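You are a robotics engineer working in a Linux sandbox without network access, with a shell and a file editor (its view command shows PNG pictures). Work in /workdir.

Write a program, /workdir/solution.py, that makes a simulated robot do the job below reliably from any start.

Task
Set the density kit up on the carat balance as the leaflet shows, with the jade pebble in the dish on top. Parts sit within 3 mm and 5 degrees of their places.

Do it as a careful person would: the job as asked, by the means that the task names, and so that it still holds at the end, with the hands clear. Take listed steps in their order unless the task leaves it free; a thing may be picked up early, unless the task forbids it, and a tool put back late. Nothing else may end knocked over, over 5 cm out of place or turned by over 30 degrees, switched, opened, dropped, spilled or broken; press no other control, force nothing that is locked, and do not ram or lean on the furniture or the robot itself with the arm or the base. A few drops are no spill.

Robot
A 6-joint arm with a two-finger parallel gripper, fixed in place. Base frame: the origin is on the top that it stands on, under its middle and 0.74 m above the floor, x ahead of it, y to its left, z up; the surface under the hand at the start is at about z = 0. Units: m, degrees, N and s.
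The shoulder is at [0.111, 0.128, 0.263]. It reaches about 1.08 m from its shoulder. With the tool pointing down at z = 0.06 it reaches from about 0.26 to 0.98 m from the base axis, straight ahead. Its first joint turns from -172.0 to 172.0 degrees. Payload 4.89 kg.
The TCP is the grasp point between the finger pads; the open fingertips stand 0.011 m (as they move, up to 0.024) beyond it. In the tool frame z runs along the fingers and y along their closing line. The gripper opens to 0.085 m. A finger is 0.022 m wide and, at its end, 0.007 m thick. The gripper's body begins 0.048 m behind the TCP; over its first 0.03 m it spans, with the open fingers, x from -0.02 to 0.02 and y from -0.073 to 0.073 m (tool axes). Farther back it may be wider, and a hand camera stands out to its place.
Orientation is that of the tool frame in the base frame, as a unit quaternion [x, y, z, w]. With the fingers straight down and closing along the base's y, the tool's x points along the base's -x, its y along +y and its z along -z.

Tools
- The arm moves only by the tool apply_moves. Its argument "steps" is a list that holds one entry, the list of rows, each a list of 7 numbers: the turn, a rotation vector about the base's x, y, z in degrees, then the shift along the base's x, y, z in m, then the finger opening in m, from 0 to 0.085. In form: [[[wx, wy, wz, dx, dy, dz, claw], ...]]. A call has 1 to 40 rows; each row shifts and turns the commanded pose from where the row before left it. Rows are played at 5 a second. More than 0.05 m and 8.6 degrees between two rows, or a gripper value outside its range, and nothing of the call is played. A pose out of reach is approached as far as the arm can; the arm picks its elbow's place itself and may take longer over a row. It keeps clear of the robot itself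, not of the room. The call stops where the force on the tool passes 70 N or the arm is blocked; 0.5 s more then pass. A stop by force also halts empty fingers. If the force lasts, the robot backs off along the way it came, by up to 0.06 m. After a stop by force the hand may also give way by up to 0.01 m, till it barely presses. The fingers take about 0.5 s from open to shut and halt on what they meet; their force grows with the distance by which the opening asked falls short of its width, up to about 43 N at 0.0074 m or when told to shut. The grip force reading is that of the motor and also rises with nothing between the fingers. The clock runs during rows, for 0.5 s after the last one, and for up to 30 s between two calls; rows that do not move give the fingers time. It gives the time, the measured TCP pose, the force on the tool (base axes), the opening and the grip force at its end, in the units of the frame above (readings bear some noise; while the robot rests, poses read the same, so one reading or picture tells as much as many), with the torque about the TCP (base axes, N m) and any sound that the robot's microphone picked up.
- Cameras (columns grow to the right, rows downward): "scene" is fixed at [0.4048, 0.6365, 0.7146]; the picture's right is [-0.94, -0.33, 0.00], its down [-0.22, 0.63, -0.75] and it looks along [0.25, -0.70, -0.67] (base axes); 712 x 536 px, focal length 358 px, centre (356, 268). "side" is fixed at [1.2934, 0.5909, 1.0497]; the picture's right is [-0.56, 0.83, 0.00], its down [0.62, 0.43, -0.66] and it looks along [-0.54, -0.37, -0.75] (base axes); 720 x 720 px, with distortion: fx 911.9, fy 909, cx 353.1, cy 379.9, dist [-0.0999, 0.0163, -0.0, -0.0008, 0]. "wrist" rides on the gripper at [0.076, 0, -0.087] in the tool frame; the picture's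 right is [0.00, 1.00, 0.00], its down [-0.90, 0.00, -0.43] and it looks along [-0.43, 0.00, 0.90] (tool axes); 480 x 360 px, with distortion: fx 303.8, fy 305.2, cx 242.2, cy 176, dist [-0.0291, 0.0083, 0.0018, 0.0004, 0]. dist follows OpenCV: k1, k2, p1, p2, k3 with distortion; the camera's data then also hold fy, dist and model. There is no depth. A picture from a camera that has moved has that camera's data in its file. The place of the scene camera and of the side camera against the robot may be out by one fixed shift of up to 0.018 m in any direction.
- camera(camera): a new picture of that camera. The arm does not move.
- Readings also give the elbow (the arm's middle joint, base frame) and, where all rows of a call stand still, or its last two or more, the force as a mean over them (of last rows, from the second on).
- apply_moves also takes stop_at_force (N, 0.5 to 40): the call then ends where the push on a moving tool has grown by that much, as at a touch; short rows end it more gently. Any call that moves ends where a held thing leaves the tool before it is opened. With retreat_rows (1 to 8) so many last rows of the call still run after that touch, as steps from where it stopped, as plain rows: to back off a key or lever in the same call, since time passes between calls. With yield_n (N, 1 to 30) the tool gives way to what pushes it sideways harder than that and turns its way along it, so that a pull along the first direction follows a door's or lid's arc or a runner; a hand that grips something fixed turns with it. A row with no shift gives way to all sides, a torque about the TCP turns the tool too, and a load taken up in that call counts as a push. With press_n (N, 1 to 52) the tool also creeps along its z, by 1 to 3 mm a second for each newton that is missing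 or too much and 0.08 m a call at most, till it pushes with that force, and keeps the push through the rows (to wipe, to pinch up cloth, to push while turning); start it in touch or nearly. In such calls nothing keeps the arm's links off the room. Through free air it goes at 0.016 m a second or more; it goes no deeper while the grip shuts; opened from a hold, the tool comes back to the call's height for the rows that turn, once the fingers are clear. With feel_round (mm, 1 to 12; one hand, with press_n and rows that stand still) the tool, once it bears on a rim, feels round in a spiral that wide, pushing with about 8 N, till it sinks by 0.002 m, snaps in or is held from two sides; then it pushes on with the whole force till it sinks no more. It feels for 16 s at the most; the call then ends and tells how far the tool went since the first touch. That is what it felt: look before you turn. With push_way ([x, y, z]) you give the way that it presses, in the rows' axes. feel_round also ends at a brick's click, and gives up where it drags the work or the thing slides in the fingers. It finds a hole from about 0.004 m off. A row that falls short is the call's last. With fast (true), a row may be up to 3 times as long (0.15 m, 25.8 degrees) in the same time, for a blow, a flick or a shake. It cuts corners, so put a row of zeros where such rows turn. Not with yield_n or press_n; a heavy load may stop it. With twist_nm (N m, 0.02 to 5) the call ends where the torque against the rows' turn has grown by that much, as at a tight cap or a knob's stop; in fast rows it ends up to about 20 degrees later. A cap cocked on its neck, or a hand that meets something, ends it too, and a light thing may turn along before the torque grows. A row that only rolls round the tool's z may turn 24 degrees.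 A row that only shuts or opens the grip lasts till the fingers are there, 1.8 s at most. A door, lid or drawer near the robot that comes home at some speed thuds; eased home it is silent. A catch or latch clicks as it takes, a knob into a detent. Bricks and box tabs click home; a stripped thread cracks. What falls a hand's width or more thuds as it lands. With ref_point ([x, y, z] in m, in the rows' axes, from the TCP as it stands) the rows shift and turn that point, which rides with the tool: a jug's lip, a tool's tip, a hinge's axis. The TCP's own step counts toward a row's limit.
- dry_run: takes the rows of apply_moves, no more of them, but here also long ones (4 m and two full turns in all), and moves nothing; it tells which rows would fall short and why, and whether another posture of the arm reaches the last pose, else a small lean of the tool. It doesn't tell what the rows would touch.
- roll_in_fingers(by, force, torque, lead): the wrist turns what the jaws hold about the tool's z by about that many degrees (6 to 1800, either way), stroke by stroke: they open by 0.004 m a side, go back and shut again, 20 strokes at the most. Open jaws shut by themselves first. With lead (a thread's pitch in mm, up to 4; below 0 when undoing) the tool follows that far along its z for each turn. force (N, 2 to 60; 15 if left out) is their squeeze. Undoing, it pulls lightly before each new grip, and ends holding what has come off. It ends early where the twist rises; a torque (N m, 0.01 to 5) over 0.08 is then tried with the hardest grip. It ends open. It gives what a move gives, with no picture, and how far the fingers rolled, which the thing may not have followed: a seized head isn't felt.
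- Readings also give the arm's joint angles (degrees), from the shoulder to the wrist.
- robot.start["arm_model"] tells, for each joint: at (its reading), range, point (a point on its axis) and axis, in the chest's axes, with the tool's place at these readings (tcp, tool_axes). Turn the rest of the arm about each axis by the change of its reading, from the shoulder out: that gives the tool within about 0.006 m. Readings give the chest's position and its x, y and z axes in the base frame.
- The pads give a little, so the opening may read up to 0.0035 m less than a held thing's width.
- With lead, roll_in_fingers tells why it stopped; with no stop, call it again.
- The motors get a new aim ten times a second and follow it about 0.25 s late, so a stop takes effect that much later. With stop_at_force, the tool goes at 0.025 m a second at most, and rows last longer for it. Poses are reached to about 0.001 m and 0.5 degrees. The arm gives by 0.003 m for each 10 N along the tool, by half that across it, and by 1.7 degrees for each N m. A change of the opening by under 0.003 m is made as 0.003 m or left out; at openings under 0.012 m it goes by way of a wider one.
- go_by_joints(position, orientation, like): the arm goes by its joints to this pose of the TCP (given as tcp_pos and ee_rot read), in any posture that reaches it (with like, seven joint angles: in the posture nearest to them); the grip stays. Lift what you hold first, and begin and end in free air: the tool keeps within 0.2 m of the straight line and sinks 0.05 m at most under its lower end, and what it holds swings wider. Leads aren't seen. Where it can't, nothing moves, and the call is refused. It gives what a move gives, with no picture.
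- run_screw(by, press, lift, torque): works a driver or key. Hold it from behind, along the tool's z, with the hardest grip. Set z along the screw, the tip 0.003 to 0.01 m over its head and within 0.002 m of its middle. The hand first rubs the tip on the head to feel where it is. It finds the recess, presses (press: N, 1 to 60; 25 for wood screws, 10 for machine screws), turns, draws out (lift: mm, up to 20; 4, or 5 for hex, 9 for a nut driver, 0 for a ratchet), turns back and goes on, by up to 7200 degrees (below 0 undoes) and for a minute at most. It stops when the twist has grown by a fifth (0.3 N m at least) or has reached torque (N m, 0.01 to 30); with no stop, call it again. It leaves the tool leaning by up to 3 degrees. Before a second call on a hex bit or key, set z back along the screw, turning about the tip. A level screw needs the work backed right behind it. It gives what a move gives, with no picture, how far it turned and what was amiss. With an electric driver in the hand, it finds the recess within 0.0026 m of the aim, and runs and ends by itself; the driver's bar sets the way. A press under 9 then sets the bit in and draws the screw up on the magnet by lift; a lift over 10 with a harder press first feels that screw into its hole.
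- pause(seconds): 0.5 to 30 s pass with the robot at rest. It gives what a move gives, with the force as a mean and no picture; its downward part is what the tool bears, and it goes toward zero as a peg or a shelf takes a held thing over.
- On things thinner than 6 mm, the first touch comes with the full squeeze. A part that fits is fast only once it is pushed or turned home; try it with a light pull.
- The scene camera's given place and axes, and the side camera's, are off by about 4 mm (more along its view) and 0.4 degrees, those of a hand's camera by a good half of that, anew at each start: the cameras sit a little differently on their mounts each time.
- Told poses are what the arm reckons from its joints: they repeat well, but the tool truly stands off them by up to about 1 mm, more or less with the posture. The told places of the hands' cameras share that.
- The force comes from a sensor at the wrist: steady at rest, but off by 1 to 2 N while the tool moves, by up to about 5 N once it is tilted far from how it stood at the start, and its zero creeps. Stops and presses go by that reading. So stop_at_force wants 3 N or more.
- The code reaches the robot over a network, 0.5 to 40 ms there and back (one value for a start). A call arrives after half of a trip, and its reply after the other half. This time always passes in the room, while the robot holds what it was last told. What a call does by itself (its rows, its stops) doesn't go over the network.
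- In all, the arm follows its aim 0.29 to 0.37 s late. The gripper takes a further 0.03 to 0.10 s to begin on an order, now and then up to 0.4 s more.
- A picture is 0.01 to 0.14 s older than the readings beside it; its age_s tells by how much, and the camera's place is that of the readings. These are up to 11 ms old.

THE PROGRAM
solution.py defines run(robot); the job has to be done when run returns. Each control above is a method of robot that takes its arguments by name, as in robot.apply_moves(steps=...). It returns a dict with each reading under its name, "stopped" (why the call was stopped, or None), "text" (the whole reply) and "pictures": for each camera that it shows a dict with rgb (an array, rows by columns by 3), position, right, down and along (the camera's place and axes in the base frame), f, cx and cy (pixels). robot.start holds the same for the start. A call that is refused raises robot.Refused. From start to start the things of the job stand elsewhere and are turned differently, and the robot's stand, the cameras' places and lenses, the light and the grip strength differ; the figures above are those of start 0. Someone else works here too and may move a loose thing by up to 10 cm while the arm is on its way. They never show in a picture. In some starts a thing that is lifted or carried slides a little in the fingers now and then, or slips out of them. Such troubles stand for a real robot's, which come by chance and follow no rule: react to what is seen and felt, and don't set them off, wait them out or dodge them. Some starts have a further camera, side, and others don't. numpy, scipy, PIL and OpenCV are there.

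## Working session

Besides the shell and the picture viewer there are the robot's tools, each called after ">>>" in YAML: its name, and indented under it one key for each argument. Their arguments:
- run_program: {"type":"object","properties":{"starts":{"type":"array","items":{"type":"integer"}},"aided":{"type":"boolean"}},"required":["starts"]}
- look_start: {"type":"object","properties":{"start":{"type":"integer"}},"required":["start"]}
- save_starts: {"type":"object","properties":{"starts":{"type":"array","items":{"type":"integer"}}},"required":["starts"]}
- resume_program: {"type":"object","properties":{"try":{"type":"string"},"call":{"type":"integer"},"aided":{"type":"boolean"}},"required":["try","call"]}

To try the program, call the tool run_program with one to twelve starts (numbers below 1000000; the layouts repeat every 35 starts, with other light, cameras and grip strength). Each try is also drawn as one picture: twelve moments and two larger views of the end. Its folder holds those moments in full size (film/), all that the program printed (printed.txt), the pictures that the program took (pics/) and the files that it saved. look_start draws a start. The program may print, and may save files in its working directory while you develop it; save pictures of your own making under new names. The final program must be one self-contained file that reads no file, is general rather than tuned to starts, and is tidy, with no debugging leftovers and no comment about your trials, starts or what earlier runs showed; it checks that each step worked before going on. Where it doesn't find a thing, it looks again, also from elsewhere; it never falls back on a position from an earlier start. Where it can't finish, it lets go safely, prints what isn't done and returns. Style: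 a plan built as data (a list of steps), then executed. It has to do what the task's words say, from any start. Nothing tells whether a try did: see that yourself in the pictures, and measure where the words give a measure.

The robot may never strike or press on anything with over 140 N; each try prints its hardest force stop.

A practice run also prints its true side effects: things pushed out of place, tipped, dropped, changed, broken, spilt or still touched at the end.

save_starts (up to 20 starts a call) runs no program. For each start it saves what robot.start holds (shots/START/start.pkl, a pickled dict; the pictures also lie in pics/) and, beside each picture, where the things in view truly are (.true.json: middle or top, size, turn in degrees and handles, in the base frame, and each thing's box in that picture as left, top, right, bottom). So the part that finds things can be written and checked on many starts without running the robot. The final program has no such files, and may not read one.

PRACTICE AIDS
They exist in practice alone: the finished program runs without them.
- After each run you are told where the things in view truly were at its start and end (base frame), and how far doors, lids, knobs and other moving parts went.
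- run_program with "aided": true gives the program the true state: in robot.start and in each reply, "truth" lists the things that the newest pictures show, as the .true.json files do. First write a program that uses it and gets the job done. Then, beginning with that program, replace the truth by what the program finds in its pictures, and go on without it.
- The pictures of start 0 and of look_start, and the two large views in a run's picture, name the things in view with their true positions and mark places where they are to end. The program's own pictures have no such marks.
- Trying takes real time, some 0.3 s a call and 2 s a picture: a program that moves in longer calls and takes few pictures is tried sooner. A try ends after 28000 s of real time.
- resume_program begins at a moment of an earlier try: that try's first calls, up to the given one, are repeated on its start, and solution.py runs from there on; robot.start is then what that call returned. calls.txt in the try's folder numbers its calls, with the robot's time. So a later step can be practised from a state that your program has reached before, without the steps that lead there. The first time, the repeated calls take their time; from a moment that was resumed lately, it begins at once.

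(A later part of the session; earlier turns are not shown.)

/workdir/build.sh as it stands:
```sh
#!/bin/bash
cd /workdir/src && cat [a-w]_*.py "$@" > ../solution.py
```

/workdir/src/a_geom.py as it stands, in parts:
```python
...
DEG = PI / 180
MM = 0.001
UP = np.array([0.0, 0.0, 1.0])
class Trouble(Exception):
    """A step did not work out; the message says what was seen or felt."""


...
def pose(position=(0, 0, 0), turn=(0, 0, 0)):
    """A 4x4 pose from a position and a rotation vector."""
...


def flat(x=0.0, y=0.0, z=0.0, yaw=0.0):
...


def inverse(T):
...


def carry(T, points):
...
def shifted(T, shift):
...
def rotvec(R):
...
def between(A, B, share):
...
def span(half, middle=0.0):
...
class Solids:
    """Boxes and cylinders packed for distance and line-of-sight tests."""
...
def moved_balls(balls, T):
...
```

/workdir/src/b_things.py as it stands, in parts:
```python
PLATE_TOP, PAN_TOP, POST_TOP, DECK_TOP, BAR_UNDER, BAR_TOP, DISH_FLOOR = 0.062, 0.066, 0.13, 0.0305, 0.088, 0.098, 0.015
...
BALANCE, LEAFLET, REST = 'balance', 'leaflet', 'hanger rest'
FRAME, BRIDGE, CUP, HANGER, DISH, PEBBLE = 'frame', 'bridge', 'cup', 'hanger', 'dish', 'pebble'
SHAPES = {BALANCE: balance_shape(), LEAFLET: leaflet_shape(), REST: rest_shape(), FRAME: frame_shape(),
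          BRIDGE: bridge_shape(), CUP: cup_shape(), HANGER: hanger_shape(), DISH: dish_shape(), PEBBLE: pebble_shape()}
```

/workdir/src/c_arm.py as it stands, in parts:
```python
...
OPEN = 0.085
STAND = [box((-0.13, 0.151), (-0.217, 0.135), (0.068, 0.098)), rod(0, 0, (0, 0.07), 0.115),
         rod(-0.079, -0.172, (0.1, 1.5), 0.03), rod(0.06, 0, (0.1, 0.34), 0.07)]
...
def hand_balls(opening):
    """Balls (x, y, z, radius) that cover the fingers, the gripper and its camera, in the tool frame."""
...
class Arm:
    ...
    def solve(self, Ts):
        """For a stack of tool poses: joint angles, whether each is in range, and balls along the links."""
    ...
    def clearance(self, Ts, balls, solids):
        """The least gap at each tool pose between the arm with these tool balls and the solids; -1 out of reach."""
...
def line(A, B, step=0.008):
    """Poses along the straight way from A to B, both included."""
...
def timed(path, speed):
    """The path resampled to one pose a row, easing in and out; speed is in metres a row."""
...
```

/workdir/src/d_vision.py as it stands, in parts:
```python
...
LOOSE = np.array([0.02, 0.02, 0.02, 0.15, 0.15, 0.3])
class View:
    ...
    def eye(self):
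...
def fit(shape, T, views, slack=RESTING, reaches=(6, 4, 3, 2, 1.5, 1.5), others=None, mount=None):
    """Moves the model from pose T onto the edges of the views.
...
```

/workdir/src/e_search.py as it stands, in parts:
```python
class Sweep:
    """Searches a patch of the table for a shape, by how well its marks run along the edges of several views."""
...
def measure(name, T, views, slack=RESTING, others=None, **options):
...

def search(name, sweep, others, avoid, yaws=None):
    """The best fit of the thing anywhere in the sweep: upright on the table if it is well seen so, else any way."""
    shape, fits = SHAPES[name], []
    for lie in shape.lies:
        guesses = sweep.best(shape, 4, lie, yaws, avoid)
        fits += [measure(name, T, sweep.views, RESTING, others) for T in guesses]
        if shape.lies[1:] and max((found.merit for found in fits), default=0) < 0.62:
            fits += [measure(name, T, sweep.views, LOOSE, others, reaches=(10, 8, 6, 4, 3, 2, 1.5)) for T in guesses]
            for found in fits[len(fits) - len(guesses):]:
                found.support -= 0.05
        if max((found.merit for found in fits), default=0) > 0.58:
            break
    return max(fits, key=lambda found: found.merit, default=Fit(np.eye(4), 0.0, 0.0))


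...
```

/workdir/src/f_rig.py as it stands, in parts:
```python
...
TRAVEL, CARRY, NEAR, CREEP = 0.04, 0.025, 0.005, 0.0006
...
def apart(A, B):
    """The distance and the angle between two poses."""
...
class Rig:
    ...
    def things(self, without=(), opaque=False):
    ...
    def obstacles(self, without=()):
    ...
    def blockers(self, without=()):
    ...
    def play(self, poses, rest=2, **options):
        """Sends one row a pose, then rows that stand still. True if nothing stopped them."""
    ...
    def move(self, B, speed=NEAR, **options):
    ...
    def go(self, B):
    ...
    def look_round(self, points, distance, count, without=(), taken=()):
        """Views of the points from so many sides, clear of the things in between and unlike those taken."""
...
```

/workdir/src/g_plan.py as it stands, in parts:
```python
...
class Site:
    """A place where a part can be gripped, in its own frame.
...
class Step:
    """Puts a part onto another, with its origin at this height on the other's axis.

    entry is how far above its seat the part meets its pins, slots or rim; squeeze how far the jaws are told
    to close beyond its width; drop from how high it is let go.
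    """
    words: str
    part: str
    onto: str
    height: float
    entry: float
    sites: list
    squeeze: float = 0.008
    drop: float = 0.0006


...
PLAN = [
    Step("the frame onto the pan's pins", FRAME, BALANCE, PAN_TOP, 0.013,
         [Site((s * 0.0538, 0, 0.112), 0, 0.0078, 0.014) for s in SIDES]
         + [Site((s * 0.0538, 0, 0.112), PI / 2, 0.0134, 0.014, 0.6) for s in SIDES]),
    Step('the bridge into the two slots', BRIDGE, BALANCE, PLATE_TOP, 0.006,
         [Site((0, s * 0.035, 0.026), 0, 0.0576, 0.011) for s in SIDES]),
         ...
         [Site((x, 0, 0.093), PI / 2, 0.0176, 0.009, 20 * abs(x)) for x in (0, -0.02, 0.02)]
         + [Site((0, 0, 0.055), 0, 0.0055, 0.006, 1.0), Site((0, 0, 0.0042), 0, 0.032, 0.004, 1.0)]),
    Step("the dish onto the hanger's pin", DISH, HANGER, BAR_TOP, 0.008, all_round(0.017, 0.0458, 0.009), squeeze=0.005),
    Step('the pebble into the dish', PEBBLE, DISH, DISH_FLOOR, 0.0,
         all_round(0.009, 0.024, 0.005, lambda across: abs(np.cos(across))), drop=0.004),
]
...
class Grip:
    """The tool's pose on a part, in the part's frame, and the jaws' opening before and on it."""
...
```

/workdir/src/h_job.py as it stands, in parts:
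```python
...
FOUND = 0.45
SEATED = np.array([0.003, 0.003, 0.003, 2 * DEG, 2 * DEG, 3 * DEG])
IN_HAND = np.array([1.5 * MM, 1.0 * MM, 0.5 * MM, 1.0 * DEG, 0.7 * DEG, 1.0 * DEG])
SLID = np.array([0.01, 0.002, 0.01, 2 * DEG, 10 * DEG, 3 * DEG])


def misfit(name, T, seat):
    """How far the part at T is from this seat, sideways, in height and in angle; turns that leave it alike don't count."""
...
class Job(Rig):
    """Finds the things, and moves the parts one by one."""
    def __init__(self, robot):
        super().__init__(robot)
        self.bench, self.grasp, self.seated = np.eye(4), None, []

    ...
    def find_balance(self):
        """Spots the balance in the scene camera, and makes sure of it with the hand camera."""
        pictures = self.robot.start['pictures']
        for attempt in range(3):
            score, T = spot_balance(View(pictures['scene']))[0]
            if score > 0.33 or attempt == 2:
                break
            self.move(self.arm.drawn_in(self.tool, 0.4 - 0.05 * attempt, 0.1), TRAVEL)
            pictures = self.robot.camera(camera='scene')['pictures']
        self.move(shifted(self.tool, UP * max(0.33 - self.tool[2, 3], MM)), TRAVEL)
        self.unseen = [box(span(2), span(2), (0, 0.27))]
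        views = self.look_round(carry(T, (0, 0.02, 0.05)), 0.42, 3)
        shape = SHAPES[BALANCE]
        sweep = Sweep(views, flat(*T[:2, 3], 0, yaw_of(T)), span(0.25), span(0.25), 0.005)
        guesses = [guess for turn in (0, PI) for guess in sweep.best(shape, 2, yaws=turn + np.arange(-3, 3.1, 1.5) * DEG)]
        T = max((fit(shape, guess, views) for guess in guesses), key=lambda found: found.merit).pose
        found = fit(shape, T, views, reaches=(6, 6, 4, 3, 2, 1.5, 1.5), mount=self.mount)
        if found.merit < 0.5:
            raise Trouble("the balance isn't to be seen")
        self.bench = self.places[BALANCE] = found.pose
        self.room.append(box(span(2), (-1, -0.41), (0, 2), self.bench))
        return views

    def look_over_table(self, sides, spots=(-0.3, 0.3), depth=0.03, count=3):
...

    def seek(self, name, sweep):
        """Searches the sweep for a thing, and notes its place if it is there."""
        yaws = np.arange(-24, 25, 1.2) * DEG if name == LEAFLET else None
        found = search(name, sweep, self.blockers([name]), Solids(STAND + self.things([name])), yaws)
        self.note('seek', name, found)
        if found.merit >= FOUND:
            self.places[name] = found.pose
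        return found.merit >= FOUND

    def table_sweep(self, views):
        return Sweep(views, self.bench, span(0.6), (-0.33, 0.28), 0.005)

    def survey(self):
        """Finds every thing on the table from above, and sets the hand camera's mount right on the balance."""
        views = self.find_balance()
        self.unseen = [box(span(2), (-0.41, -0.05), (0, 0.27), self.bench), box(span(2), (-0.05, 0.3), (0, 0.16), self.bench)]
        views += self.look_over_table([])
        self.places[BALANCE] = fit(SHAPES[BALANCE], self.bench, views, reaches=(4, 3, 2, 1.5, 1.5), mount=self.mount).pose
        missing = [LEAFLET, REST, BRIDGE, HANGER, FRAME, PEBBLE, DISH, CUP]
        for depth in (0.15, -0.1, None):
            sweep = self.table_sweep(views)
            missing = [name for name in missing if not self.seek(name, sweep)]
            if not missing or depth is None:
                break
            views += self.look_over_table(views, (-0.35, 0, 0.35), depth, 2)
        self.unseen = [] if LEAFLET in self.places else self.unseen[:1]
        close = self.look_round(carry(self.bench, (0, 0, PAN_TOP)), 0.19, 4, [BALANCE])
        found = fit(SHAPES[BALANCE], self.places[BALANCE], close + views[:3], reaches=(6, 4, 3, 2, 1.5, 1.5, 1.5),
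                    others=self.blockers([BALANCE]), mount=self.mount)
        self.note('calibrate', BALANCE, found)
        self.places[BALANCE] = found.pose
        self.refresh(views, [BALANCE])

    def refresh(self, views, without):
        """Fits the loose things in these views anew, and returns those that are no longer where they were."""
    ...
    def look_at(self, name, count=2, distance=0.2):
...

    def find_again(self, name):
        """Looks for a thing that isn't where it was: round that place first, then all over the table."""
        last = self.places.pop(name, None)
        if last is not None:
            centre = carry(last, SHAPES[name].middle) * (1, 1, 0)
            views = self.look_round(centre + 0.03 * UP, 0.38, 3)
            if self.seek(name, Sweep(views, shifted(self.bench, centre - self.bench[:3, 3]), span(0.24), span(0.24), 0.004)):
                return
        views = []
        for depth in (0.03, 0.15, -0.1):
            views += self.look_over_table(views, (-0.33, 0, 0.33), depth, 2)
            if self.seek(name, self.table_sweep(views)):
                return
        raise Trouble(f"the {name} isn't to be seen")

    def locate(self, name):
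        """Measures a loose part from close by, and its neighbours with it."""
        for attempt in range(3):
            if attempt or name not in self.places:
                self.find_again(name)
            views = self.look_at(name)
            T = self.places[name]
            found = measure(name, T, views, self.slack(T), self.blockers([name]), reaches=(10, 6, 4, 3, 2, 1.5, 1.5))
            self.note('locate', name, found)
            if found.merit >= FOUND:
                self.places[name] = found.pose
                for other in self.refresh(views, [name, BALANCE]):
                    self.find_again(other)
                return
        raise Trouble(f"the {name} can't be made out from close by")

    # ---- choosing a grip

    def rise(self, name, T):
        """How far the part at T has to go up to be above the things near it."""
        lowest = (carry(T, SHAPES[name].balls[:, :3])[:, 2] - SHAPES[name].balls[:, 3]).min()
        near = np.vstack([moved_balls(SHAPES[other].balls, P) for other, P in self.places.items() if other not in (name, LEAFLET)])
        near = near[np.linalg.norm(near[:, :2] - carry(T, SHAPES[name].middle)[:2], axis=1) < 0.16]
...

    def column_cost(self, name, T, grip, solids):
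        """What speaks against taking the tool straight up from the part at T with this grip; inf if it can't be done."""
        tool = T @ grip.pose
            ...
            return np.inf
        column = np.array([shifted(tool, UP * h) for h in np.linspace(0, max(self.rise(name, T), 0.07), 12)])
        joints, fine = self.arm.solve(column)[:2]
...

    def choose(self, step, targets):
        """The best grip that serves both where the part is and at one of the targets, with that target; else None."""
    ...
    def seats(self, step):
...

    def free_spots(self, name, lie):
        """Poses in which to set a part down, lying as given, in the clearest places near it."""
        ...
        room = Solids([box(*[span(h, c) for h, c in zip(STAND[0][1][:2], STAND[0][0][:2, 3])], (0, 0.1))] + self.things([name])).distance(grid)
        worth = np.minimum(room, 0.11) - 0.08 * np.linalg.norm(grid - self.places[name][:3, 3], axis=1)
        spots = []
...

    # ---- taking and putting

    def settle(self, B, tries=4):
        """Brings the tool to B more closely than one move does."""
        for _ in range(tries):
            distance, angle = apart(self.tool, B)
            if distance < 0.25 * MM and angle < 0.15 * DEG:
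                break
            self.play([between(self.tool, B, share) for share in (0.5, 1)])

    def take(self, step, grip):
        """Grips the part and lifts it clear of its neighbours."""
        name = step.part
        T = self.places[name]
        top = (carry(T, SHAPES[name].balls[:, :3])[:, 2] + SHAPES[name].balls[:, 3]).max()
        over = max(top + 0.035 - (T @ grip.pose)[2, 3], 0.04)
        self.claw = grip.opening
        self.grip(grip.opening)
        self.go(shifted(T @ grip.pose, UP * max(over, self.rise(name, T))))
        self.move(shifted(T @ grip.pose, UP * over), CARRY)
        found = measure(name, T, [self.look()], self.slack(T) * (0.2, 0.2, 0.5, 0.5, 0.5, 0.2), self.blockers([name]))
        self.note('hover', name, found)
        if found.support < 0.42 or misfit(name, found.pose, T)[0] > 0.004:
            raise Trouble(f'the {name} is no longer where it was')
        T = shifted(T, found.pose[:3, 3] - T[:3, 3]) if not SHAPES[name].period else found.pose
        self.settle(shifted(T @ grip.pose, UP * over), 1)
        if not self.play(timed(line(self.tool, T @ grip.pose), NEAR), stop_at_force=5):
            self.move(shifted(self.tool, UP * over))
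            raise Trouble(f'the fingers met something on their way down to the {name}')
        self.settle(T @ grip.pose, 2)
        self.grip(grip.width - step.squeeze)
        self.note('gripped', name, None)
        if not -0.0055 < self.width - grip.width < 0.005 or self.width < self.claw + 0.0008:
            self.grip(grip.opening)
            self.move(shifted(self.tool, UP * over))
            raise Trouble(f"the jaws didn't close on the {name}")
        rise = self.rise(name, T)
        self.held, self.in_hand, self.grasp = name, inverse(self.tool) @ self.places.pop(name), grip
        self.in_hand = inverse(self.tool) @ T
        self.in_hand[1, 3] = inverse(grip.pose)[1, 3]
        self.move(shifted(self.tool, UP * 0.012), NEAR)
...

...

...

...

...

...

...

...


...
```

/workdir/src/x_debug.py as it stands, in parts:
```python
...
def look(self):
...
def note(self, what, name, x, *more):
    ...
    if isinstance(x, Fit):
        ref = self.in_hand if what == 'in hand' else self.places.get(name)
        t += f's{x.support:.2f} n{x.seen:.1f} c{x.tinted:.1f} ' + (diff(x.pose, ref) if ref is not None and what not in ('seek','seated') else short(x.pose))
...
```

View /workdir/runs/009_start0/film.png

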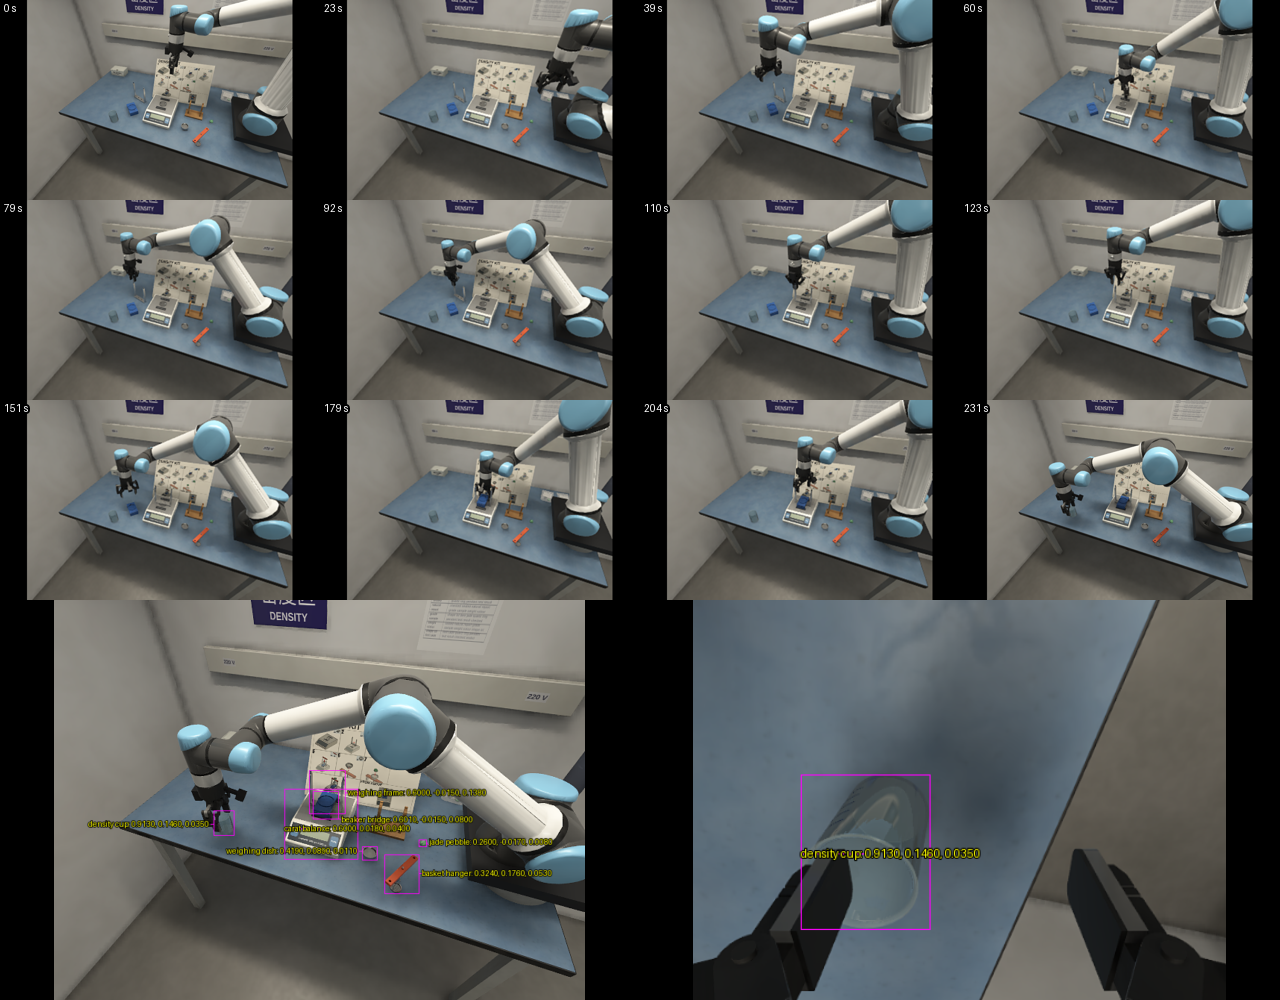

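```bash
cd /workdir && python - <<'E'
s=open('src/h_job.py').read()
a=s.index("    def find_again(self, name):"); b=s.index("    # ---- choosing a grip")
s=s[:a]+'''    def find_again(self, name):
        """Looks for a thing that isn't where it was: round that place first, then all over the table."""
        if name in self.places:
            centre = carry(self.places[name], SHAPES[name].middle) * (1, 1, 0)
            views = self.look_round(centre + 0.03 * UP, 0.38, 3, [name])
            if self.seek(name, Sweep(views, shifted(self.bench, centre - self.bench[:3, 3]), span(0.26), span(0.26), 0.004)):
                return True
        views = []
        for depth in (0.03, 0.15, -0.1):
            views += self.look_over_table(views, (-0.33, 0, 0.33), depth, 2)
            top = Sweep(views, self.places[BALANCE] @ flat(z=PLATE_TOP), span(0.17), span(0.17), 0.004)
            if self.seek(name, self.table_sweep(views), top):
                return True
        return False

    def locate(self, name):
        """Measures a part that isn't seated from close by, and its neighbours with it."""
        for attempt in range(3):
            if (attempt or name in self.lost) and not self.find_again(name):
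                break
            views = self.look_at(name)
            T, others = self.places[name], self.blockers([name])
            found = measure(name, T, views, self.slack(T), others, reaches=(10, 6, 4, 3, 2, 1.5, 1.5))
            if found.merit < FOUND and T[2, 3] > 0.03:
                found = grope(name, T, views, LOOSE, others, span(0.006), span(0.006), (0, 0.007, 0.014), (0,))
            self.note('locate', name, found)
            if found.merit >= FOUND:
                self.places[name] = found.pose
                for other in self.refresh(views, [name, BALANCE]):
                    self.find_again(other)
                return
        raise Unable(f"the {name} isn't to be seen")

'''+s[b:]
a=s.index("    def seek(self, name, sweep):"); b=s.index("    def table_sweep")
s=s[:a]+'''    def seek(self, name, *sweeps):
        """Searches the sweeps for a thing, and notes its place if it is there."""
        yaws = np.arange(-24, 25, 1.2) * DEG if name == LEAFLET else None
        others, avoid = self.blockers([name]), Solids(STAND + self.things([name]))
        found = max((search(name, sweep, others, avoid, yaws) for sweep in sweeps), key=lambda found: found.merit)
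        self.note('seek', name, found)
        if found.merit >= FOUND:
            self.places[name] = found.pose
            self.lost.discard(name)
        return found.merit >= FOUND

'''+s[b:]
s=s.replace("self.bench, self.grasp, self.seated = np.eye(4), None, []","self.bench, self.grasp, self.seated, self.lost = np.eye(4), None, [], set()")
s=s.replace('''        self.unseen = [] if LEAFLET''','''        self.lost.update(missing)
        self.unseen = [] if LEAFLET''')
s=s.replace('''raise Trouble("the balance isn't to be seen")''','''raise Unable("the balance isn't to be seen")''')
a=s.index("    # ---- taking and putting")
s=s[:a]+'''    # ---- taking and putting

    def settle(self, B, point=(0, 0, 0), tries=5):
        """Brings the tool to B more closely than one move does; this point of the tool counts most."""
        for attempt in range(tries):
            error = carry(B, point) - carry(self.tool, point)
            turned = apart(self.tool, B)[1] > (0.2 + 0.1 * attempt) * DEG
            self.note('settle', '', f'{(error / MM).round(2)} {(rotvec(B[:3, :3] @ self.tool[:3, :3].T) / DEG).round(2)}')
            if np.linalg.norm(error * (1, 1, 0.5)) < 0.3 * MM and not turned:
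                break
            goal = B if turned else shifted(self.tool, error)
            self.move_by_rows([between(self.tool, goal, share) for share in (0.5, 1)])

    def over(self, name, T, tool):
        """How far the tool has to go up for its fingers to be above the part at T."""
        balls = moved_balls(SHAPES[name].balls, T)
        return max((balls[:, 2] + balls[:, 3]).max() + 0.04 - tool[2, 3], 0.045)

    def take(self, step, grip):
        """Grips the part and lifts it clear of its neighbours."""
        name, T = step.part, self.places[step.part]
        over, rise = self.over(name, T, T @ grip.pose), self.rise(name, T)
        self.grip(grip.opening)
        self.go(shifted(T @ grip.pose, UP * max(over, rise)))
        self.move(shifted(T @ grip.pose, UP * over), CARRY)
        found = measure(name, T, [self.look()], self.slack(T) * (0.2, 0.2, 0.02, 0.1, 0.1, 0.2), self.blockers([name]))
        self.note('hover', name, found)
        if found.seen > 0.15 and (found.support < 0.42 or misfit(name, found.pose, T)[0] > 0.004):
            self.lost.add(name)
            raise Trouble(f'the {name} is no longer where it was')
        if name != PEBBLE:
            T = found.pose
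        self.settle(shifted(T @ grip.pose, UP * over), tries=1)
        if not self.play(timed(line(self.tool, T @ grip.pose), NEAR), stop_at_force=5):
            raise Trouble(f'the fingers met something on their way down to the {name}')
        self.settle(T @ grip.pose, tries=2)
        self.grip(grip.width - step.squeeze)
        self.note('gripped', name, None)
        if not -0.006 < self.width - grip.width < 0.006 or self.width < self.claw + 0.0008:
            self.grip(grip.opening)
            raise Trouble(f"the jaws didn't close on the {name}")
        self.held, self.grasp, self.in_hand = name, grip, inverse(self.tool) @ T
        self.in_hand[1, 3] = inverse(grip.pose)[1, 3]
        self.held_width = self.width
        del self.places[name]
        self.move(shifted(self.tool, UP * 0.015), NEAR / 2)
        self.move(shifted(self.tool, UP * (rise - 0.015)), CARRY / 2)
        self.check_hand()

    def holding(self):
        return self.width > max(self.held_width - 0.004, self.claw + 0.0008)

    def check_hand(self):
        """Makes sure that the part is still in the fingers, and measures how it sits there. Returns the view."""
        if not self.holding():
            raise Trouble(f'the {self.held} is no longer in the fingers')
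        view = self.look()
        if self.held == PEBBLE:
            return view
        near = copy.copy(view)
        near.tool = np.eye(4)
        found = measure(self.held, self.in_hand, [near], IN_HAND, reaches=(8, 6, 4, 3, 2, 1.5, 1.5))
        if found.support < 0.58:
            slides = np.arange(-0.012, 0.0121, 0.004)
            other = grope(self.held, self.in_hand, [near], SLID, None, slides, (0,), slides + 0.006, np.arange(-14, 15, 7) * DEG)
            self.note('in hand?', self.held, found)
            if other.support > found.support + 0.08:
                found = other
        self.note('in hand', self.held, found)
        if found.support > 0.4:
            self.in_hand = found.pose
        return view

    def bring(self, place, speed=NEAR):
        """Moves the held part straight to this pose, if the hand has room there."""
        goal = place @ inverse(self.in_hand)
        hand = hand_balls(self.grasp.opening)
        if self.arm.clearance(line(self.tool, goal), hand, self.obstacles()).min() < -0.002:
            raise Trouble(f'the {self.held} has slid so far that the hand has no room')
        self.move(goal, speed, stop_at_force=8)

    def lower(self, place, speed):
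        """Lowers the held part straight down to the height of this pose, or till it touches."""
        down = place[2, 3] - (self.tool @ self.in_hand)[2, 3]
        return self.play(timed(line(self.tool, shifted(self.tool, UP * down)), speed), stop_at_force=4)

    def aim_at(self, step, target, view):
        """The target, after the thing that bears it has been measured again in this view."""
        T = self.places[step.onto]
        slack = np.array([MM, MM, 0.1 * MM, 0.03 * DEG, 0.03 * DEG, 0.3 * DEG])
        found = fit(SHAPES[step.onto], T, [view], slack, (4, 3, 2, 1.5, 1.5), self.blockers([step.onto]))
        self.note('target', step.onto, found)
        return found.pose @ inverse(T) @ target if found.seen > 0.1 and found.support > 0.45 else target

    def seat(self, step, target):
        """Lowers the held part onto its seat and lets go; where it meets a rim, tries a little to the side."""
        name, rise = step.part, self.rise(step.part, target)
        self.go(shifted(target, UP * rise) @ inverse(self.in_hand))
        self.check_hand()
        self.bring(shifted(target, UP * min(rise, step.entry + 0.015)))
        self.check_hand()
        for nudge in NUDGES:
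            self.bring(shifted(target, UP * (step.entry + step.drop + 0.003)))
            aim = self.aim_at(step, target, self.check_hand())
            ready = shifted(aim, self.bench[:3, :2] @ nudge + UP * (step.entry + step.drop + 0.003))
            self.settle(ready @ inverse(self.in_hand), carry(self.in_hand, (0, 0, step.meets)))
            self.note('aligned', name, aim)
            self.lower(shifted(aim, UP * step.drop), CREEP)
            self.note('lowered', name, aim)
            self.check_hand()
            sideways, height, angle = misfit(name, self.tool @ self.in_hand, aim)
            if sideways < 0.003 and height < step.drop + max(0.002, step.entry - 0.005) and angle < 4 * DEG:
                return self.release(aim)
            self.note('event', name, f'not in: {sideways:.4f} {height:.4f} {angle / DEG:.1f}')
            self.move(shifted(self.tool, UP * (step.entry + 0.004 - min(height, step.entry))), NEAR / 2)
        raise Trouble(f"the {name} doesn't go onto its seat")

    def set_down(self, place):
        """Stands the held part on the table and lets go."""
        rise = self.rise(self.held, place)
        self.go(shifted(place, UP * rise) @ inverse(self.in_hand))
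        self.check_hand()
        self.bring(shifted(place, UP * 0.012))
        self.check_hand()
        self.settle(shifted(place, UP * 0.008) @ inverse(self.in_hand), tries=2)
        self.lower(shifted(place, UP * -0.002), CREEP)
        self.release(place)

    def release(self, T):
        name, self.held = self.held, None
        self.places[name] = T
        self.grip(self.grasp.opening)
        over = self.over(name, T, self.tool)
        self.move(shifted(self.tool, UP * 0.02), NEAR / 2)
        self.move(shifted(self.tool, UP * (over - 0.02)), CARRY / 2)

    def withdraw(self, height=0.2):
        """Takes the tool straight up, as far toward this height as the arm reaches, and opens an empty hand."""
        column = np.array([shifted(self.tool, UP * h) for h in np.arange(0, max(height - self.tool[2, 3], 0.02) + 0.01, 0.01)])
        fine = np.logical_and.accumulate(self.arm.solve(column)[1])
        if fine.sum() > 1:
            self.play(timed(column[fine], CARRY / 2))
        if not self.held:
            self.grip(OPEN)

    def recover(self):
        """After a trouble: gets the hand free, and sets down what it still holds."""
        if self.held and not self.holding():
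            self.places[self.held] = flat(*carry(self.tool @ self.in_hand, SHAPES[self.held].middle)[:2])
            self.lost.add(self.held)
            self.held = None
        self.withdraw(0.36 if self.arm.clearance([self.tool], self.balls(), Solids(self.things()))[0] < 0.05 else 0.2)
        if self.held:
            self.check_hand()
            grip = Grip(inverse(self.in_hand), self.grasp.width, self.grasp.opening, 0.0)
            solids = Solids(self.room[1:] + self.unseen + self.things())
            spots = self.free_spots(self.held, self.tool[:3, 3], np.eye(4))
            costs = [self.column_cost(self.held, spot, grip, solids) + 0.2 * apart(spot @ grip.pose, self.tool)[1] for spot in spots]
            if not np.isfinite(costs).any():
                raise Unable(f'there is no room to set the {self.held} down')
            self.set_down(spots[np.argmin(costs)])

    # ---- the steps

    def is_seated(self, step, views):
        name, seat = step.part, self.seats(step)[0]
        found = measure(name, self.places[name], views, SEATED, self.blockers([name]))
        sideways, height, angle = misfit(name, found.pose, seat)
        self.note('seated', name, found, np.array([sideways / MM, height / MM, angle / DEG]).round(2))
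        if found.merit < FOUND:
            return False
        self.places[name] = found.pose
        if name == PEBBLE:
            return sideways < 0.012 and height < 0.005
        return sideways < 0.0026 and height < 0.0025 and angle < 4 * DEG

    def move_part(self, step):
        """Takes the part to its seat; if no grip serves for that, to a free spot from where one does."""
        name = step.part
        self.locate(name)
        T = self.places[name]
        choice = self.choose(step, self.seats(step))
        if choice:
            self.note('chosen', name, choice[0])
            self.take(step, choice[0])
            self.seat(step, choice[1])
            return True
        for lie in (np.eye(4), shifted(T, -carry(T, SHAPES[name].middle) * (1, 1, 0))):
            choice = self.choose(step, self.free_spots(name, T[:3, 3], lie))
            if choice:
                self.note('event', name, choice[0], 'regrasp')
                self.take(step, choice[0])
                self.set_down(choice[1])
                return False
        raise Unable(f'there is no room to grip the {name}')

    def do(self, step):
        for _ in range(8):
            try:
                placed_it = self.move_part(step)
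                self.grip(OPEN)
                if placed_it and self.is_seated(step, self.look_at(step.part, 3)):
                    self.seated.append(step.part)
                    return
            except Trouble as trouble:
                print(f'{trouble}; trying again')
                self.note('trouble', step.part, '')
                self.recover()
        raise Unable(f"the {step.part} doesn't stay on its seat")

    def note(self, *what):
        pass


def run(robot):
    job = Job(robot)
    job.survey()
    for step in PLAN:
        job.do(step)
    job.withdraw(0.42)
'''
s=s.replace("def free_spots(self, name, lie):","def free_spots(self, name, near, lie):").replace("np.linalg.norm(grid - self.places[name][:3, 3], axis=1)","np.linalg.norm((grid - near)[:, :2], axis=1)")
s=s.replace('''SLID = np.array([0.01, 0.002, 0.01, 2 * DEG, 10 * DEG, 3 * DEG])
''','''SLID = np.array([0.004, 0.001, 0.004, 1.0 * DEG, 5 * DEG, 1.5 * DEG])
NUDGES = np.array([(0, 0), (0, 0), (1, 0), (-1, 0), (0, 1), (0, -1), (1.2, 1.2), (-1.2, -1.2), (1.2, -1.2), (-1.2, 1.2)]) * MM
''')
s=s.replace("np.linspace(0, max(self.rise(name, T), 0.07), 12)","np.linspace(0, max(self.rise(name, T), self.over(name, T, tool)), 14)")
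s=s.replace("self.move_by_rows(","self.play(")
open('src/h_job.py','w').write(s)

s=open('src/a_geom.py').read()
s=s.replace('''    """A step did not work out; the message says what was seen or felt."""
''','''    """A step did not work out and may be tried again; the message says what was seen or felt."""


class Unable(Exception):
    """The job can't be finished."""
''')
open('src/a_geom.py','w').write(s)

s=open('src/e_search.py').read()
s=s.replace('''def search(name''','''def grope(name, T, views, slack, others, xs, ys, zs, tips):
    """The best fit from many starts round T: shifted along the axes, and tipped about the y axis."""
    starts = [pose((x, y, z), (0, tip, 0)) @ T for x, y, z, tip in itertools.product(xs, ys, zs, tips)]
    rough = sorted((measure(name, start, views, slack, others, reaches=(8, 4, 2)) for start in starts), key=lambda f: -f.merit)
    return max((measure(name, found.pose, views, slack, others) for found in rough[:4]), key=lambda found: found.merit)


def search(name''')
open('src/e_search.py','w').write(s)

s=open('src/g_plan.py').read()
s=s.replace('''    entry is how far above its seat the part meets its pins, slots or rim; squeeze how far the jaws are told
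    to close beyond its width; drop from how high it is let go.''','''    entry is how far above its seat the part meets its pins, slots or rim, and meets at what height of its own.
    squeeze is how far the jaws are told to close beyond its width, drop from how high it is let go.''')
s=s.replace('''    squeeze: float = 0.008''','''    meets: float = 0.0
    squeeze: float = 0.008''')
s=s.replace("Site((0, 0, 0.0042), 0, 0.032, 0.004, 1.0)]),","Site((0, 0, 0.0042), 0, 0.032, 0.004, 1.0)], meets=BAR_UNDER),")
s=s.replace("lambda across: abs(np.cos(across))), drop=0.004)","lambda across: abs(np.cos(across))), squeeze=0.012, drop=0.004)")
open('src/g_plan.py','w').write(s)
s=open('src/x_debug.py').read()
s=s.replace("if what == 'in hand' else","if what[:7] == 'in hand' else")
open('src/x_debug.py','w').write(s)
E
./build.sh x_debug.py; python -c "import solution"
```

```text
(no output)
```

>>> run_program:
  starts: [0,1]

```text
start 0: the program ran to its end; ended at 329 s after 185 calls; force stops 0; side effects: none; picture: runs/010_start0/film.png
truly, at the start (base frame, m): weighing frame middle [0.807, -0.066, 0.072], turned 159.0 degrees; beaker bridge middle [0.806, 0.062, 0.018], turned -136.0 degrees; density cup middle [0.878, 0.182, 0.035], turned -30.0 degrees; basket hanger middle [0.324, 0.176, 0.053], turned 61.0 degrees; weighing dish middle [0.419, 0.089, 0.011], turned 36.0 degrees; jade pebble middle [0.26, -0.017, 0.008], turned -126.0 degrees; leaflet middle [0.522, -0.23, 0.133], turned -176.0 degrees; carat balance middle [0.6, 0.017, 0.04], turned 180.0 degrees; hanger rest middle [0.38, -0.045, 0.056], turned 180.0 degrees
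truly, at the end (base frame, m): weighing frame middle [0.6, -0.015, 0.138], turned -180.0 degrees; beaker bridge middle [0.896, 0.145, 0.031], turned 49.0 degrees; density cup middle [0.918, 0.204, 0.036], turned -37.0 degrees; basket hanger middle [0.324, 0.176, 0.053], turned 61.0 degrees; weighing dish middle [0.419, 0.089, 0.011], turned 36.0 degrees; jade pebble middle [0.26, -0.017, 0.008], turned -126.0 degrees; carat balance middle [0.6, 0.017, 0.04], turned -180.0 degrees; leaflet middle [0.522, -0.23, 0.133], turned -176.0 degrees
[31] event bridge not in: 0.0010 0.0050 0.5
[33] event bridge not in: 0.0007 0.0053 0.3
[35] event bridge not in: 0.0007 0.0045 1.3
[37] event bridge not in: 0.0012 0.0051 0.2
[39] event bridge not in: 0.0012 0.0051 0.2
[41] event bridge not in: 0.0006 0.0027 0.3
[43] event bridge not in: 0.0022 0.0050 0.3
[45] event bridge not in: 0.0018 0.0053 0.2
[47] event bridge not in: 0.0022 0.0054 0.4
[49] event bridge not in: 0.0014 0.0053 0.2
the bridge doesn't go onto its seat; trying again
[49] trouble bridge 
* 0.012))
    ~~~~~~~~~~^^^^^^^^^^^^^^^^^^^^^^^^^^^^
  File "solution.py", line 1386, in bring
    self.move(goal, speed, stop_at_force=8)
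    ~~~~~~~~~^^^^^^^^^^^^^^^^^^^^^^^^^^^^^^
  File "solution.py", line 958, in move
    self.follow(line(self.tool, B), speed, **options)
    ~~~~~~~~~~~^^^^^^^^^^^^^^^^^^^^^^^^^^^^^^^^^^^^^^
  File "solution.py", line 955, in follow
    raise Trouble(f"the arm stopped short of its aim ({self.reply['stopped']})")
<run_path>.Trouble: the arm stopped short of its aim (stopped in row 5: the held thing left the tool; the commanded pose is now the measured one)

start 1: the program ran to its end; ended at 434 s after 195 calls; force stops 0; side effects: none; picture: runs/010_start1/film.png
truly, at the start (base frame, m): weighing frame middle [0.841, -0.093, 0.072], turned 178.0 degrees; beaker bridge middle [0.782, 0.017, 0.018], turned 73.0 degrees; density cup middle [0.918, 0.003, 0.035], turned -14.0 degrees; basket hanger middle [0.423, 0.123, 0.053], turned -25.0 degrees; weighing dish middle [0.404, 0.031, 0.011], turned 42.0 degrees; jade pebble middle [0.309, 0.104, 0.008], turned 177.0 degrees; leaflet middle [0.697, -0.316, 0.133], turned 177.0 degrees; hanger rest middle [0.38, -0.095, 0.056], turned 180.0 degrees; sample bag middle [0.155, -0.387, 0.01], turned 174.0 degrees
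truly, at the end (base frame, m): 
the arm stopped short of its aim (stopped in row 8: the held thing left the tool; the commanded pose is now the measured one); trying again
[59] trouble dish 
ne)

During handling of the above exception, another exception occurred:

Traceback (most recent call last):
  File "solution.py", line 1563, in run
    try: _run(robot)
         ~~~~^^^^^^^
  File "solution.py", line 1525, in run
    job.do(step)
    ~~~~~~^^^^^^
  File "solution.py", line 1514, in do
    self.recover()
    ~~~~~~~~~~~~^^
  File "solution.py", line 1460, in recover
    self.check_hand()
    ~~~~~~~~~~~~~~~^^
  File "solution.py", line 1362, in check_hand
    raise Trouble(f'the {self.held} is no longer in the fingers')
<run_path>.Trouble: the dish is no longer in the fingers
```

```bash
cd /workdir && tail -n +19 runs/010_start0/notes.txt | head -48 | cut -c1-140; echo ...; tail -12 runs/010_start0/notes.txt | cut -c1-140; echo; grep -v -e settle -e seek runs/010_start1/notes.txt | cut -c1-140 | tail -48
```

```text
[18] in hand frame s0.72 n0.5 c1.0 d[-0. -0.  0.] r[-0.1  0.1 -0. ]
[19] in hand frame s0.72 n0.5 c1.0 d[-0.  -0.1  0.1] r[ 0.  -0.1  0. ]
[19] target balance s0.75 n0.6 c1.0 d[0.2 0.2 0. ] r[0.  0.  0.1]
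[19] settle  [0.33 0.54 0.65] [-0.01 -0.01  0.05]
[19] settle  [0.18 0.77 0.22] [0.1  0.06 0.05]
[19] settle  [-0.42 -0.43 -0.28] [0.1  0.06 0.05]
[19] settle  [ 0.58 -0.03  0.02] [0.1  0.06 0.05]
[19] settle  [-0.62 -0.53 -0.38] [0.1  0.06 0.05]
[19] aligned frame d[-0.4  0.1 16.8] r[-0.1 -0.1 -0. ] F[0.11, -0.28, -1.55] None
[19] lowered frame d[ 0.3 -0.6 -0.1] r[-0.1 -0.1 -0. ] F[0.03, -0.45, -0.89] None
[20] in hand frame s0.63 n0.5 c1.0 d[ 0.2  0.1 -0.1] r[-0.5  0.3 -0.2]
[23] seated frame s0.70 n2.0 c1.0 [600.2 -14.5  66.6] y179.8 t0.3 [0.24 0.45 0.22]
[25] locate bridge s0.62 n1.2 c0.8 d[-0.1 -0.9 -0.6] r[-0.  -0.  -0.3]
[25] chosen bridge at [ 0. 35. 35.] w0.0576 o0.084 lean 0
[26] hover bridge s0.71 n0.5 c0.5 d[ 0.1 -0.2 -0. ] r[-0. -0.  0.]
[26] settle  [ 0.07 -0.13  0.11] [0.01 0.01 0.01]
[26] settle  [ 0.17 -0.03 -0.09] [ 0.09 -0.09  0.1 ]
[26] gripped bridge w0.0581 claw0.0496 f42.4 F[1.1, -0.5, -0.2]
[27] in hand bridge s0.70 n0.4 c0.9 d[-0.2  0.1  0.9] r[-0.2  0.2  0.3]
[28] in hand bridge s0.67 n0.4 c0.9 d[0. 0. 0.] r[-0.1  0.   0. ]
[29] in hand bridge s0.67 n0.4 c0.7 d[-0.1 -0.   0.1] r[ 0.1 -0.1  0. ]
[30] in hand bridge s0.65 n0.4 c0.8 d[0.2 0.  0.2] r[-0.1  0.3  0. ]
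[30] target balance s0.88 n0.1 c1.0 d[ 0.1  0.3 -0. ] r[-0.  -0.   0.1]
[30] settle  [ 0.07  0.3  -0.06] [0.11 0.23 0.06]
[30] settle  [0.31 0.51 0.13] [ 0.29 -0.43  0.08]
[30] settle  [ 0.05  0.46 -0.32] [0.05 0.13 0.08]
[30] settle  [ 0.05  0.36 -0.32] [0.05 0.13 0.08]
[30] settle  [ 0.55 -0.74  0.28] [0.05 0.13 0.08]
[30] aligned bridge d[0.9 0.1 8.9] r[-0.  -0.1 -0.1] F[0.06, -0.76, -1.03] None
[30] lowered bridge d[ 1.  -0.2  4.7] r[-0.2 -0.3  0.3] F[0.2, -1.0, -0.2] stopped in row 14: the force o
[31] in hand bridge s0.68 n0.4 c0.9 d[-0.1  0.  -0.3] r[ 0. -0. -0.]
[31] event bridge not in: 0.0010 0.0050 0.5
[32] in hand bridge s0.65 n0.4 c0.9 d[ 0.3 -0.1  0.1] r[0.2 0.4 0.1]
[32] target balance s0.82 n0.1 c1.0 d[ 0.2  0.3 -0. ] r[-0.   0.   0.1]
[32] settle  [-0.39  0.18 -0.73] [0.56 0.17 0.23]
[32] settle  [0.84 0.25 0.39] [ 0.03 -0.09  0.34]
[32] settle  [-0.46  0.1  -0.26] [-0.05 -0.17 -0.23]
[32] settle  [0.24 0.2  0.24] [-0.05 -0.17 -0.23]
[32] settle  [0.24 0.2  0.24] [-0.05 -0.17 -0.23]
[32] aligned bridge d[ 0.5  0.1 10. ] r[0.  0.2 0.2] F[-0.03, -0.89, -1.46] None
[32] lowered bridge d[0.6 0.  5.1] r[-0.5 -0.1  0.2] F[-0.3, -0.6, -0.2] stopped in row 14: the force o
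[33] in hand bridge s0.69 n0.4 c0.8 d[-0.2  0.1 -0.2] r[-0.1 -0.2 -0.1]
[33] event bridge not in: 0.0007 0.0053 0.3
[34] in hand bridge s0.63 n0.4 c0.8 d[-0.6  0.1 -0.3] r[-0.1 -1.  -0. ]
[34] target balance s0.93 n0.1 c1.0 d[-0.1 -0.1  0. ] r[-0.  -0.   0.1]
[34] settle  [ 0.33 -1.37 -1.06] [-0.9  -0.03 -0.38]
[34] settle  [0.3  0.94 0.14] [0.1 0.2 0.3]
[34] settle  [ 0.25 -0.1   0.49] [ 0.18 -0.21 -0.18]
...
[48] settle  [-1.63  1.91  0.09] [ 0.2  -0.02 -0.19]
[48] settle  [ 0.99 -0.56  0.25] [ 0.1  -0.12  0.4 ]
[48] settle  [ 0.24  0.25 -0.45] [ 0.1  -0.12 -0.17]
[48] settle  [-0.86 -0.15 -0.15] [ 0.1  -0.12 -0.17]
[48] settle  [0.14 0.15 0.15] [ 0.1  -0.12 -0.17]
[48] aligned bridge d[-1.3  1.   9.5] r[-0.1  0.1  0.2] F[0.11, -0.07, -1.57] None
[48] lowered bridge d[-1.3  0.4  5.2] r[-0.3  0.2  0.1] F[0.4, -0.4, 0.4] stopped in row 11: the force o
[49] in hand bridge s0.67 n0.4 c0.9 d[-0.2  0.  -0.1] r[-0.  -0.3 -0.1]
[49] event bridge not in: 0.0014 0.0053 0.2
[49] trouble bridge 
[50] in hand bridge s0.68 n0.4 c0.9 d[-0.   0.  -0.1] r[-0.1 -0.1 -0.1]
[51] in hand bridge s0.61 n0.4 c0.5 d[ 0.1  0.1 -0.1] r[-0.1  0.1  0. ]

[19] aligned frame d[ 0.1 -0.  16.6] r[ 0.  -0.1 -0.1] F[0.16, 0.41, -1.4] None
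[19] lowered frame d[0.5 0.3 0.6] r[ 0.  -0.1 -0.1] F[1.38, -0.48, 1.54] None
[20] in hand frame s0.84 n0.5 c1.0 d[ 0.   0.1 -0. ] r[-0.   0.1 -0. ]
[23] seated frame s0.78 n2.0 c1.0 [599.7 -64.7  66.1] y-179.7 t0.1 [0.35 0.35 0.14]
[25] locate bridge s0.65 n1.2 c0.9 d[0.4 0.3 0.2] r[ 0.   0.  -0.1]
[25] chosen bridge at [  0. -35.  35.] w0.0576 o0.084 lean 0
[26] hover bridge s0.69 n0.5 c0.9 d[-0.3 -0.4  0. ] r[ 0.   0.  -0.1]
[26] gripped bridge w0.058 claw0.0496 f34.6 F[-0.4, 0.4, 3.3]
[27] in hand bridge s0.70 n0.4 c0.5 d[ 0.3  0.2 -0.2] r[0. 0. 0.]
[28] in hand bridge s0.72 n0.4 c0.9 d[-0.   0.1  0. ] r[-0.2 -0.  -0.2]
[29] in hand bridge s0.71 n0.4 c0.9 d[ 0.  -0.1 -0. ] r[0.1 0.  0.1]
[30] in hand bridge s0.68 n0.4 c0.9 d[ 0.  -0.1  0. ] r[0.1 0.  0. ]
[30] target balance s0.88 n0.0 c1.0 d[-0.2  0.1  0. ] r[0. 0. 0.]
[30] aligned bridge d[-0.5  0.4  9.3] r[ 0.3 -0.1 -0.1] F[-0.12, 0.28, -0.76] None
[30] lowered bridge d[ 0.2 -0.1  1.4] r[ 0.3 -0.1 -0.1] F[-0.03, 0.4, -0.68] None
[31] in hand bridge s0.72 n0.4 c0.9 d[-0.  0.  0.] r[-0.1 -0.   0. ]
[34] seated bridge s0.68 n1.8 c0.9 [600.6 -65.3  61.9] y-0.1 t0.2 [0.62 0.14 0.23]
[36] locate cup s0.71 n2.2 c1.0 d[-0.1 -0.7 -0.1] r[ 0.  -0.   0.3]
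[36] chosen cup at [ 0.  0. 65.] w0.051 o0.077 lean 0
[37] hover cup s0.78 n1.1 c1.0 d[0.  0.4 0. ] r[ 0. -0.  0.]
[37] gripped cup w0.0512 claw0.0480 f19.5 F[0.2, 0.0, 0.5]
[38] in hand cup s0.73 n0.7 c1.0 d[-0.   0.2 -0. ] r[-0.3 -0.1 -0. ]
[39] in hand cup s0.91 n0.7 c1.0 d[ 0.2 -0.3 -0.1] r[0.3 0.1 0. ]
[40] in hand cup s0.78 n0.7 c1.0 d[-0.4  0.1  0.1] r[-0.1 -0.2 -0. ]
[41] in hand cup s0.82 n0.7 c1.0 d[-0.2  0.   0.1] r[-0.  -0.1 -0. ]
[41] target bridge s0.64 n0.3 c0.6 d[-0.   0.4 -0. ] r[ 0.   0.  -0.1]
[41] aligned cup d[-0.5  0.2  9.6] r[-0.   0.1  0.1] F[0.29, 0.2, -0.11] None
[41] lowered cup d[-0.3  0.1  1. ] r[0.1 0.1 0.1] F[-0.1, 0.21, 2.58] None
[42] in hand cup s0.75 n0.7 c1.0 d[-0.2  0.1  0.1] r[-0.1 -0.1 -0. ]
[45] seated cup s0.75 n3.3 c1.0 [600.  -64.8  93.4] y-15.2 t0.1 [0.55 0.98 0.23]
[47] locate hanger s0.86 n1.5 c1.0 d[0.4 0.  0.3] r[ 0.  -0.   0.1]
[47] chosen hanger at [  0.   0. 109.] w0.0176 o0.044 lean 0
[48] hover hanger s0.81 n0.5 c0.9 d[-0.   0.2 -0. ] r[ 0.   0.  -0.1]
[48] gripped hanger w0.0179 claw0.0096 f26.7 F[0.1, 0.2, 0.7]
[49] in hand hanger s0.84 n0.3 c0.9 d[ 0.6  0.3 -0.2] r[-0.2  0.3 -0.1]
[50] in hand hanger s0.80 n0.3 c0.9 d[ 0.5  0.2 -0.3] r[-0.1  0.1 -0. ]
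[51] in hand hanger s0.83 n0.3 c0.9 d[ 0.2  0.2 -0.2] r[-0.1  0.  -0. ]
[52] in hand hanger s0.82 n0.3 c0.9 d[ 0.1  0.  -0. ] r[-0.  0. -0.]
[52] target frame s0.72 n0.1 c1.0 d[-0.  -0.1  0. ] r[ 0. -0.  0.]
[52] aligned hanger d[ 0.6 -0.1 17.2] r[-0.2  0.1  0.3] F[0.17, 0.1, -0.68] None
[52] lowered hanger d[-0.   0.1  1.5] r[-0.2  0.2  0.3] F[-0.72, 0.67, 4.9] stopped in row 33: the force o
[53] in hand hanger s0.72 n0.3 c0.9 d[ 0.1 -0.1 -0. ] r[ 0.1  0.  -0.1]
[56] seated hanger s0.80 n1.9 c1.0 [601.  -64.9 108.7] y-179.5 t0.2 [1.01 0.57 0.29]
[58] locate dish s0.81 n1.7 c1.0 d[-0.4 -0.2 -0.2] r[ 0.  -0.  -0.5]
[58] chosen dish at [ 0. -0. 30.] w0.0458 o0.072 lean 0
[59] hover dish s0.82 n0.9 c1.0 d[-0.2  0.1  0. ] r[-0. -0. -0.]
[59] gripped dish w0.0451 claw0.0408 f20.2 F[0.1, 0.2, 0.4]
[59] trouble dish 
```

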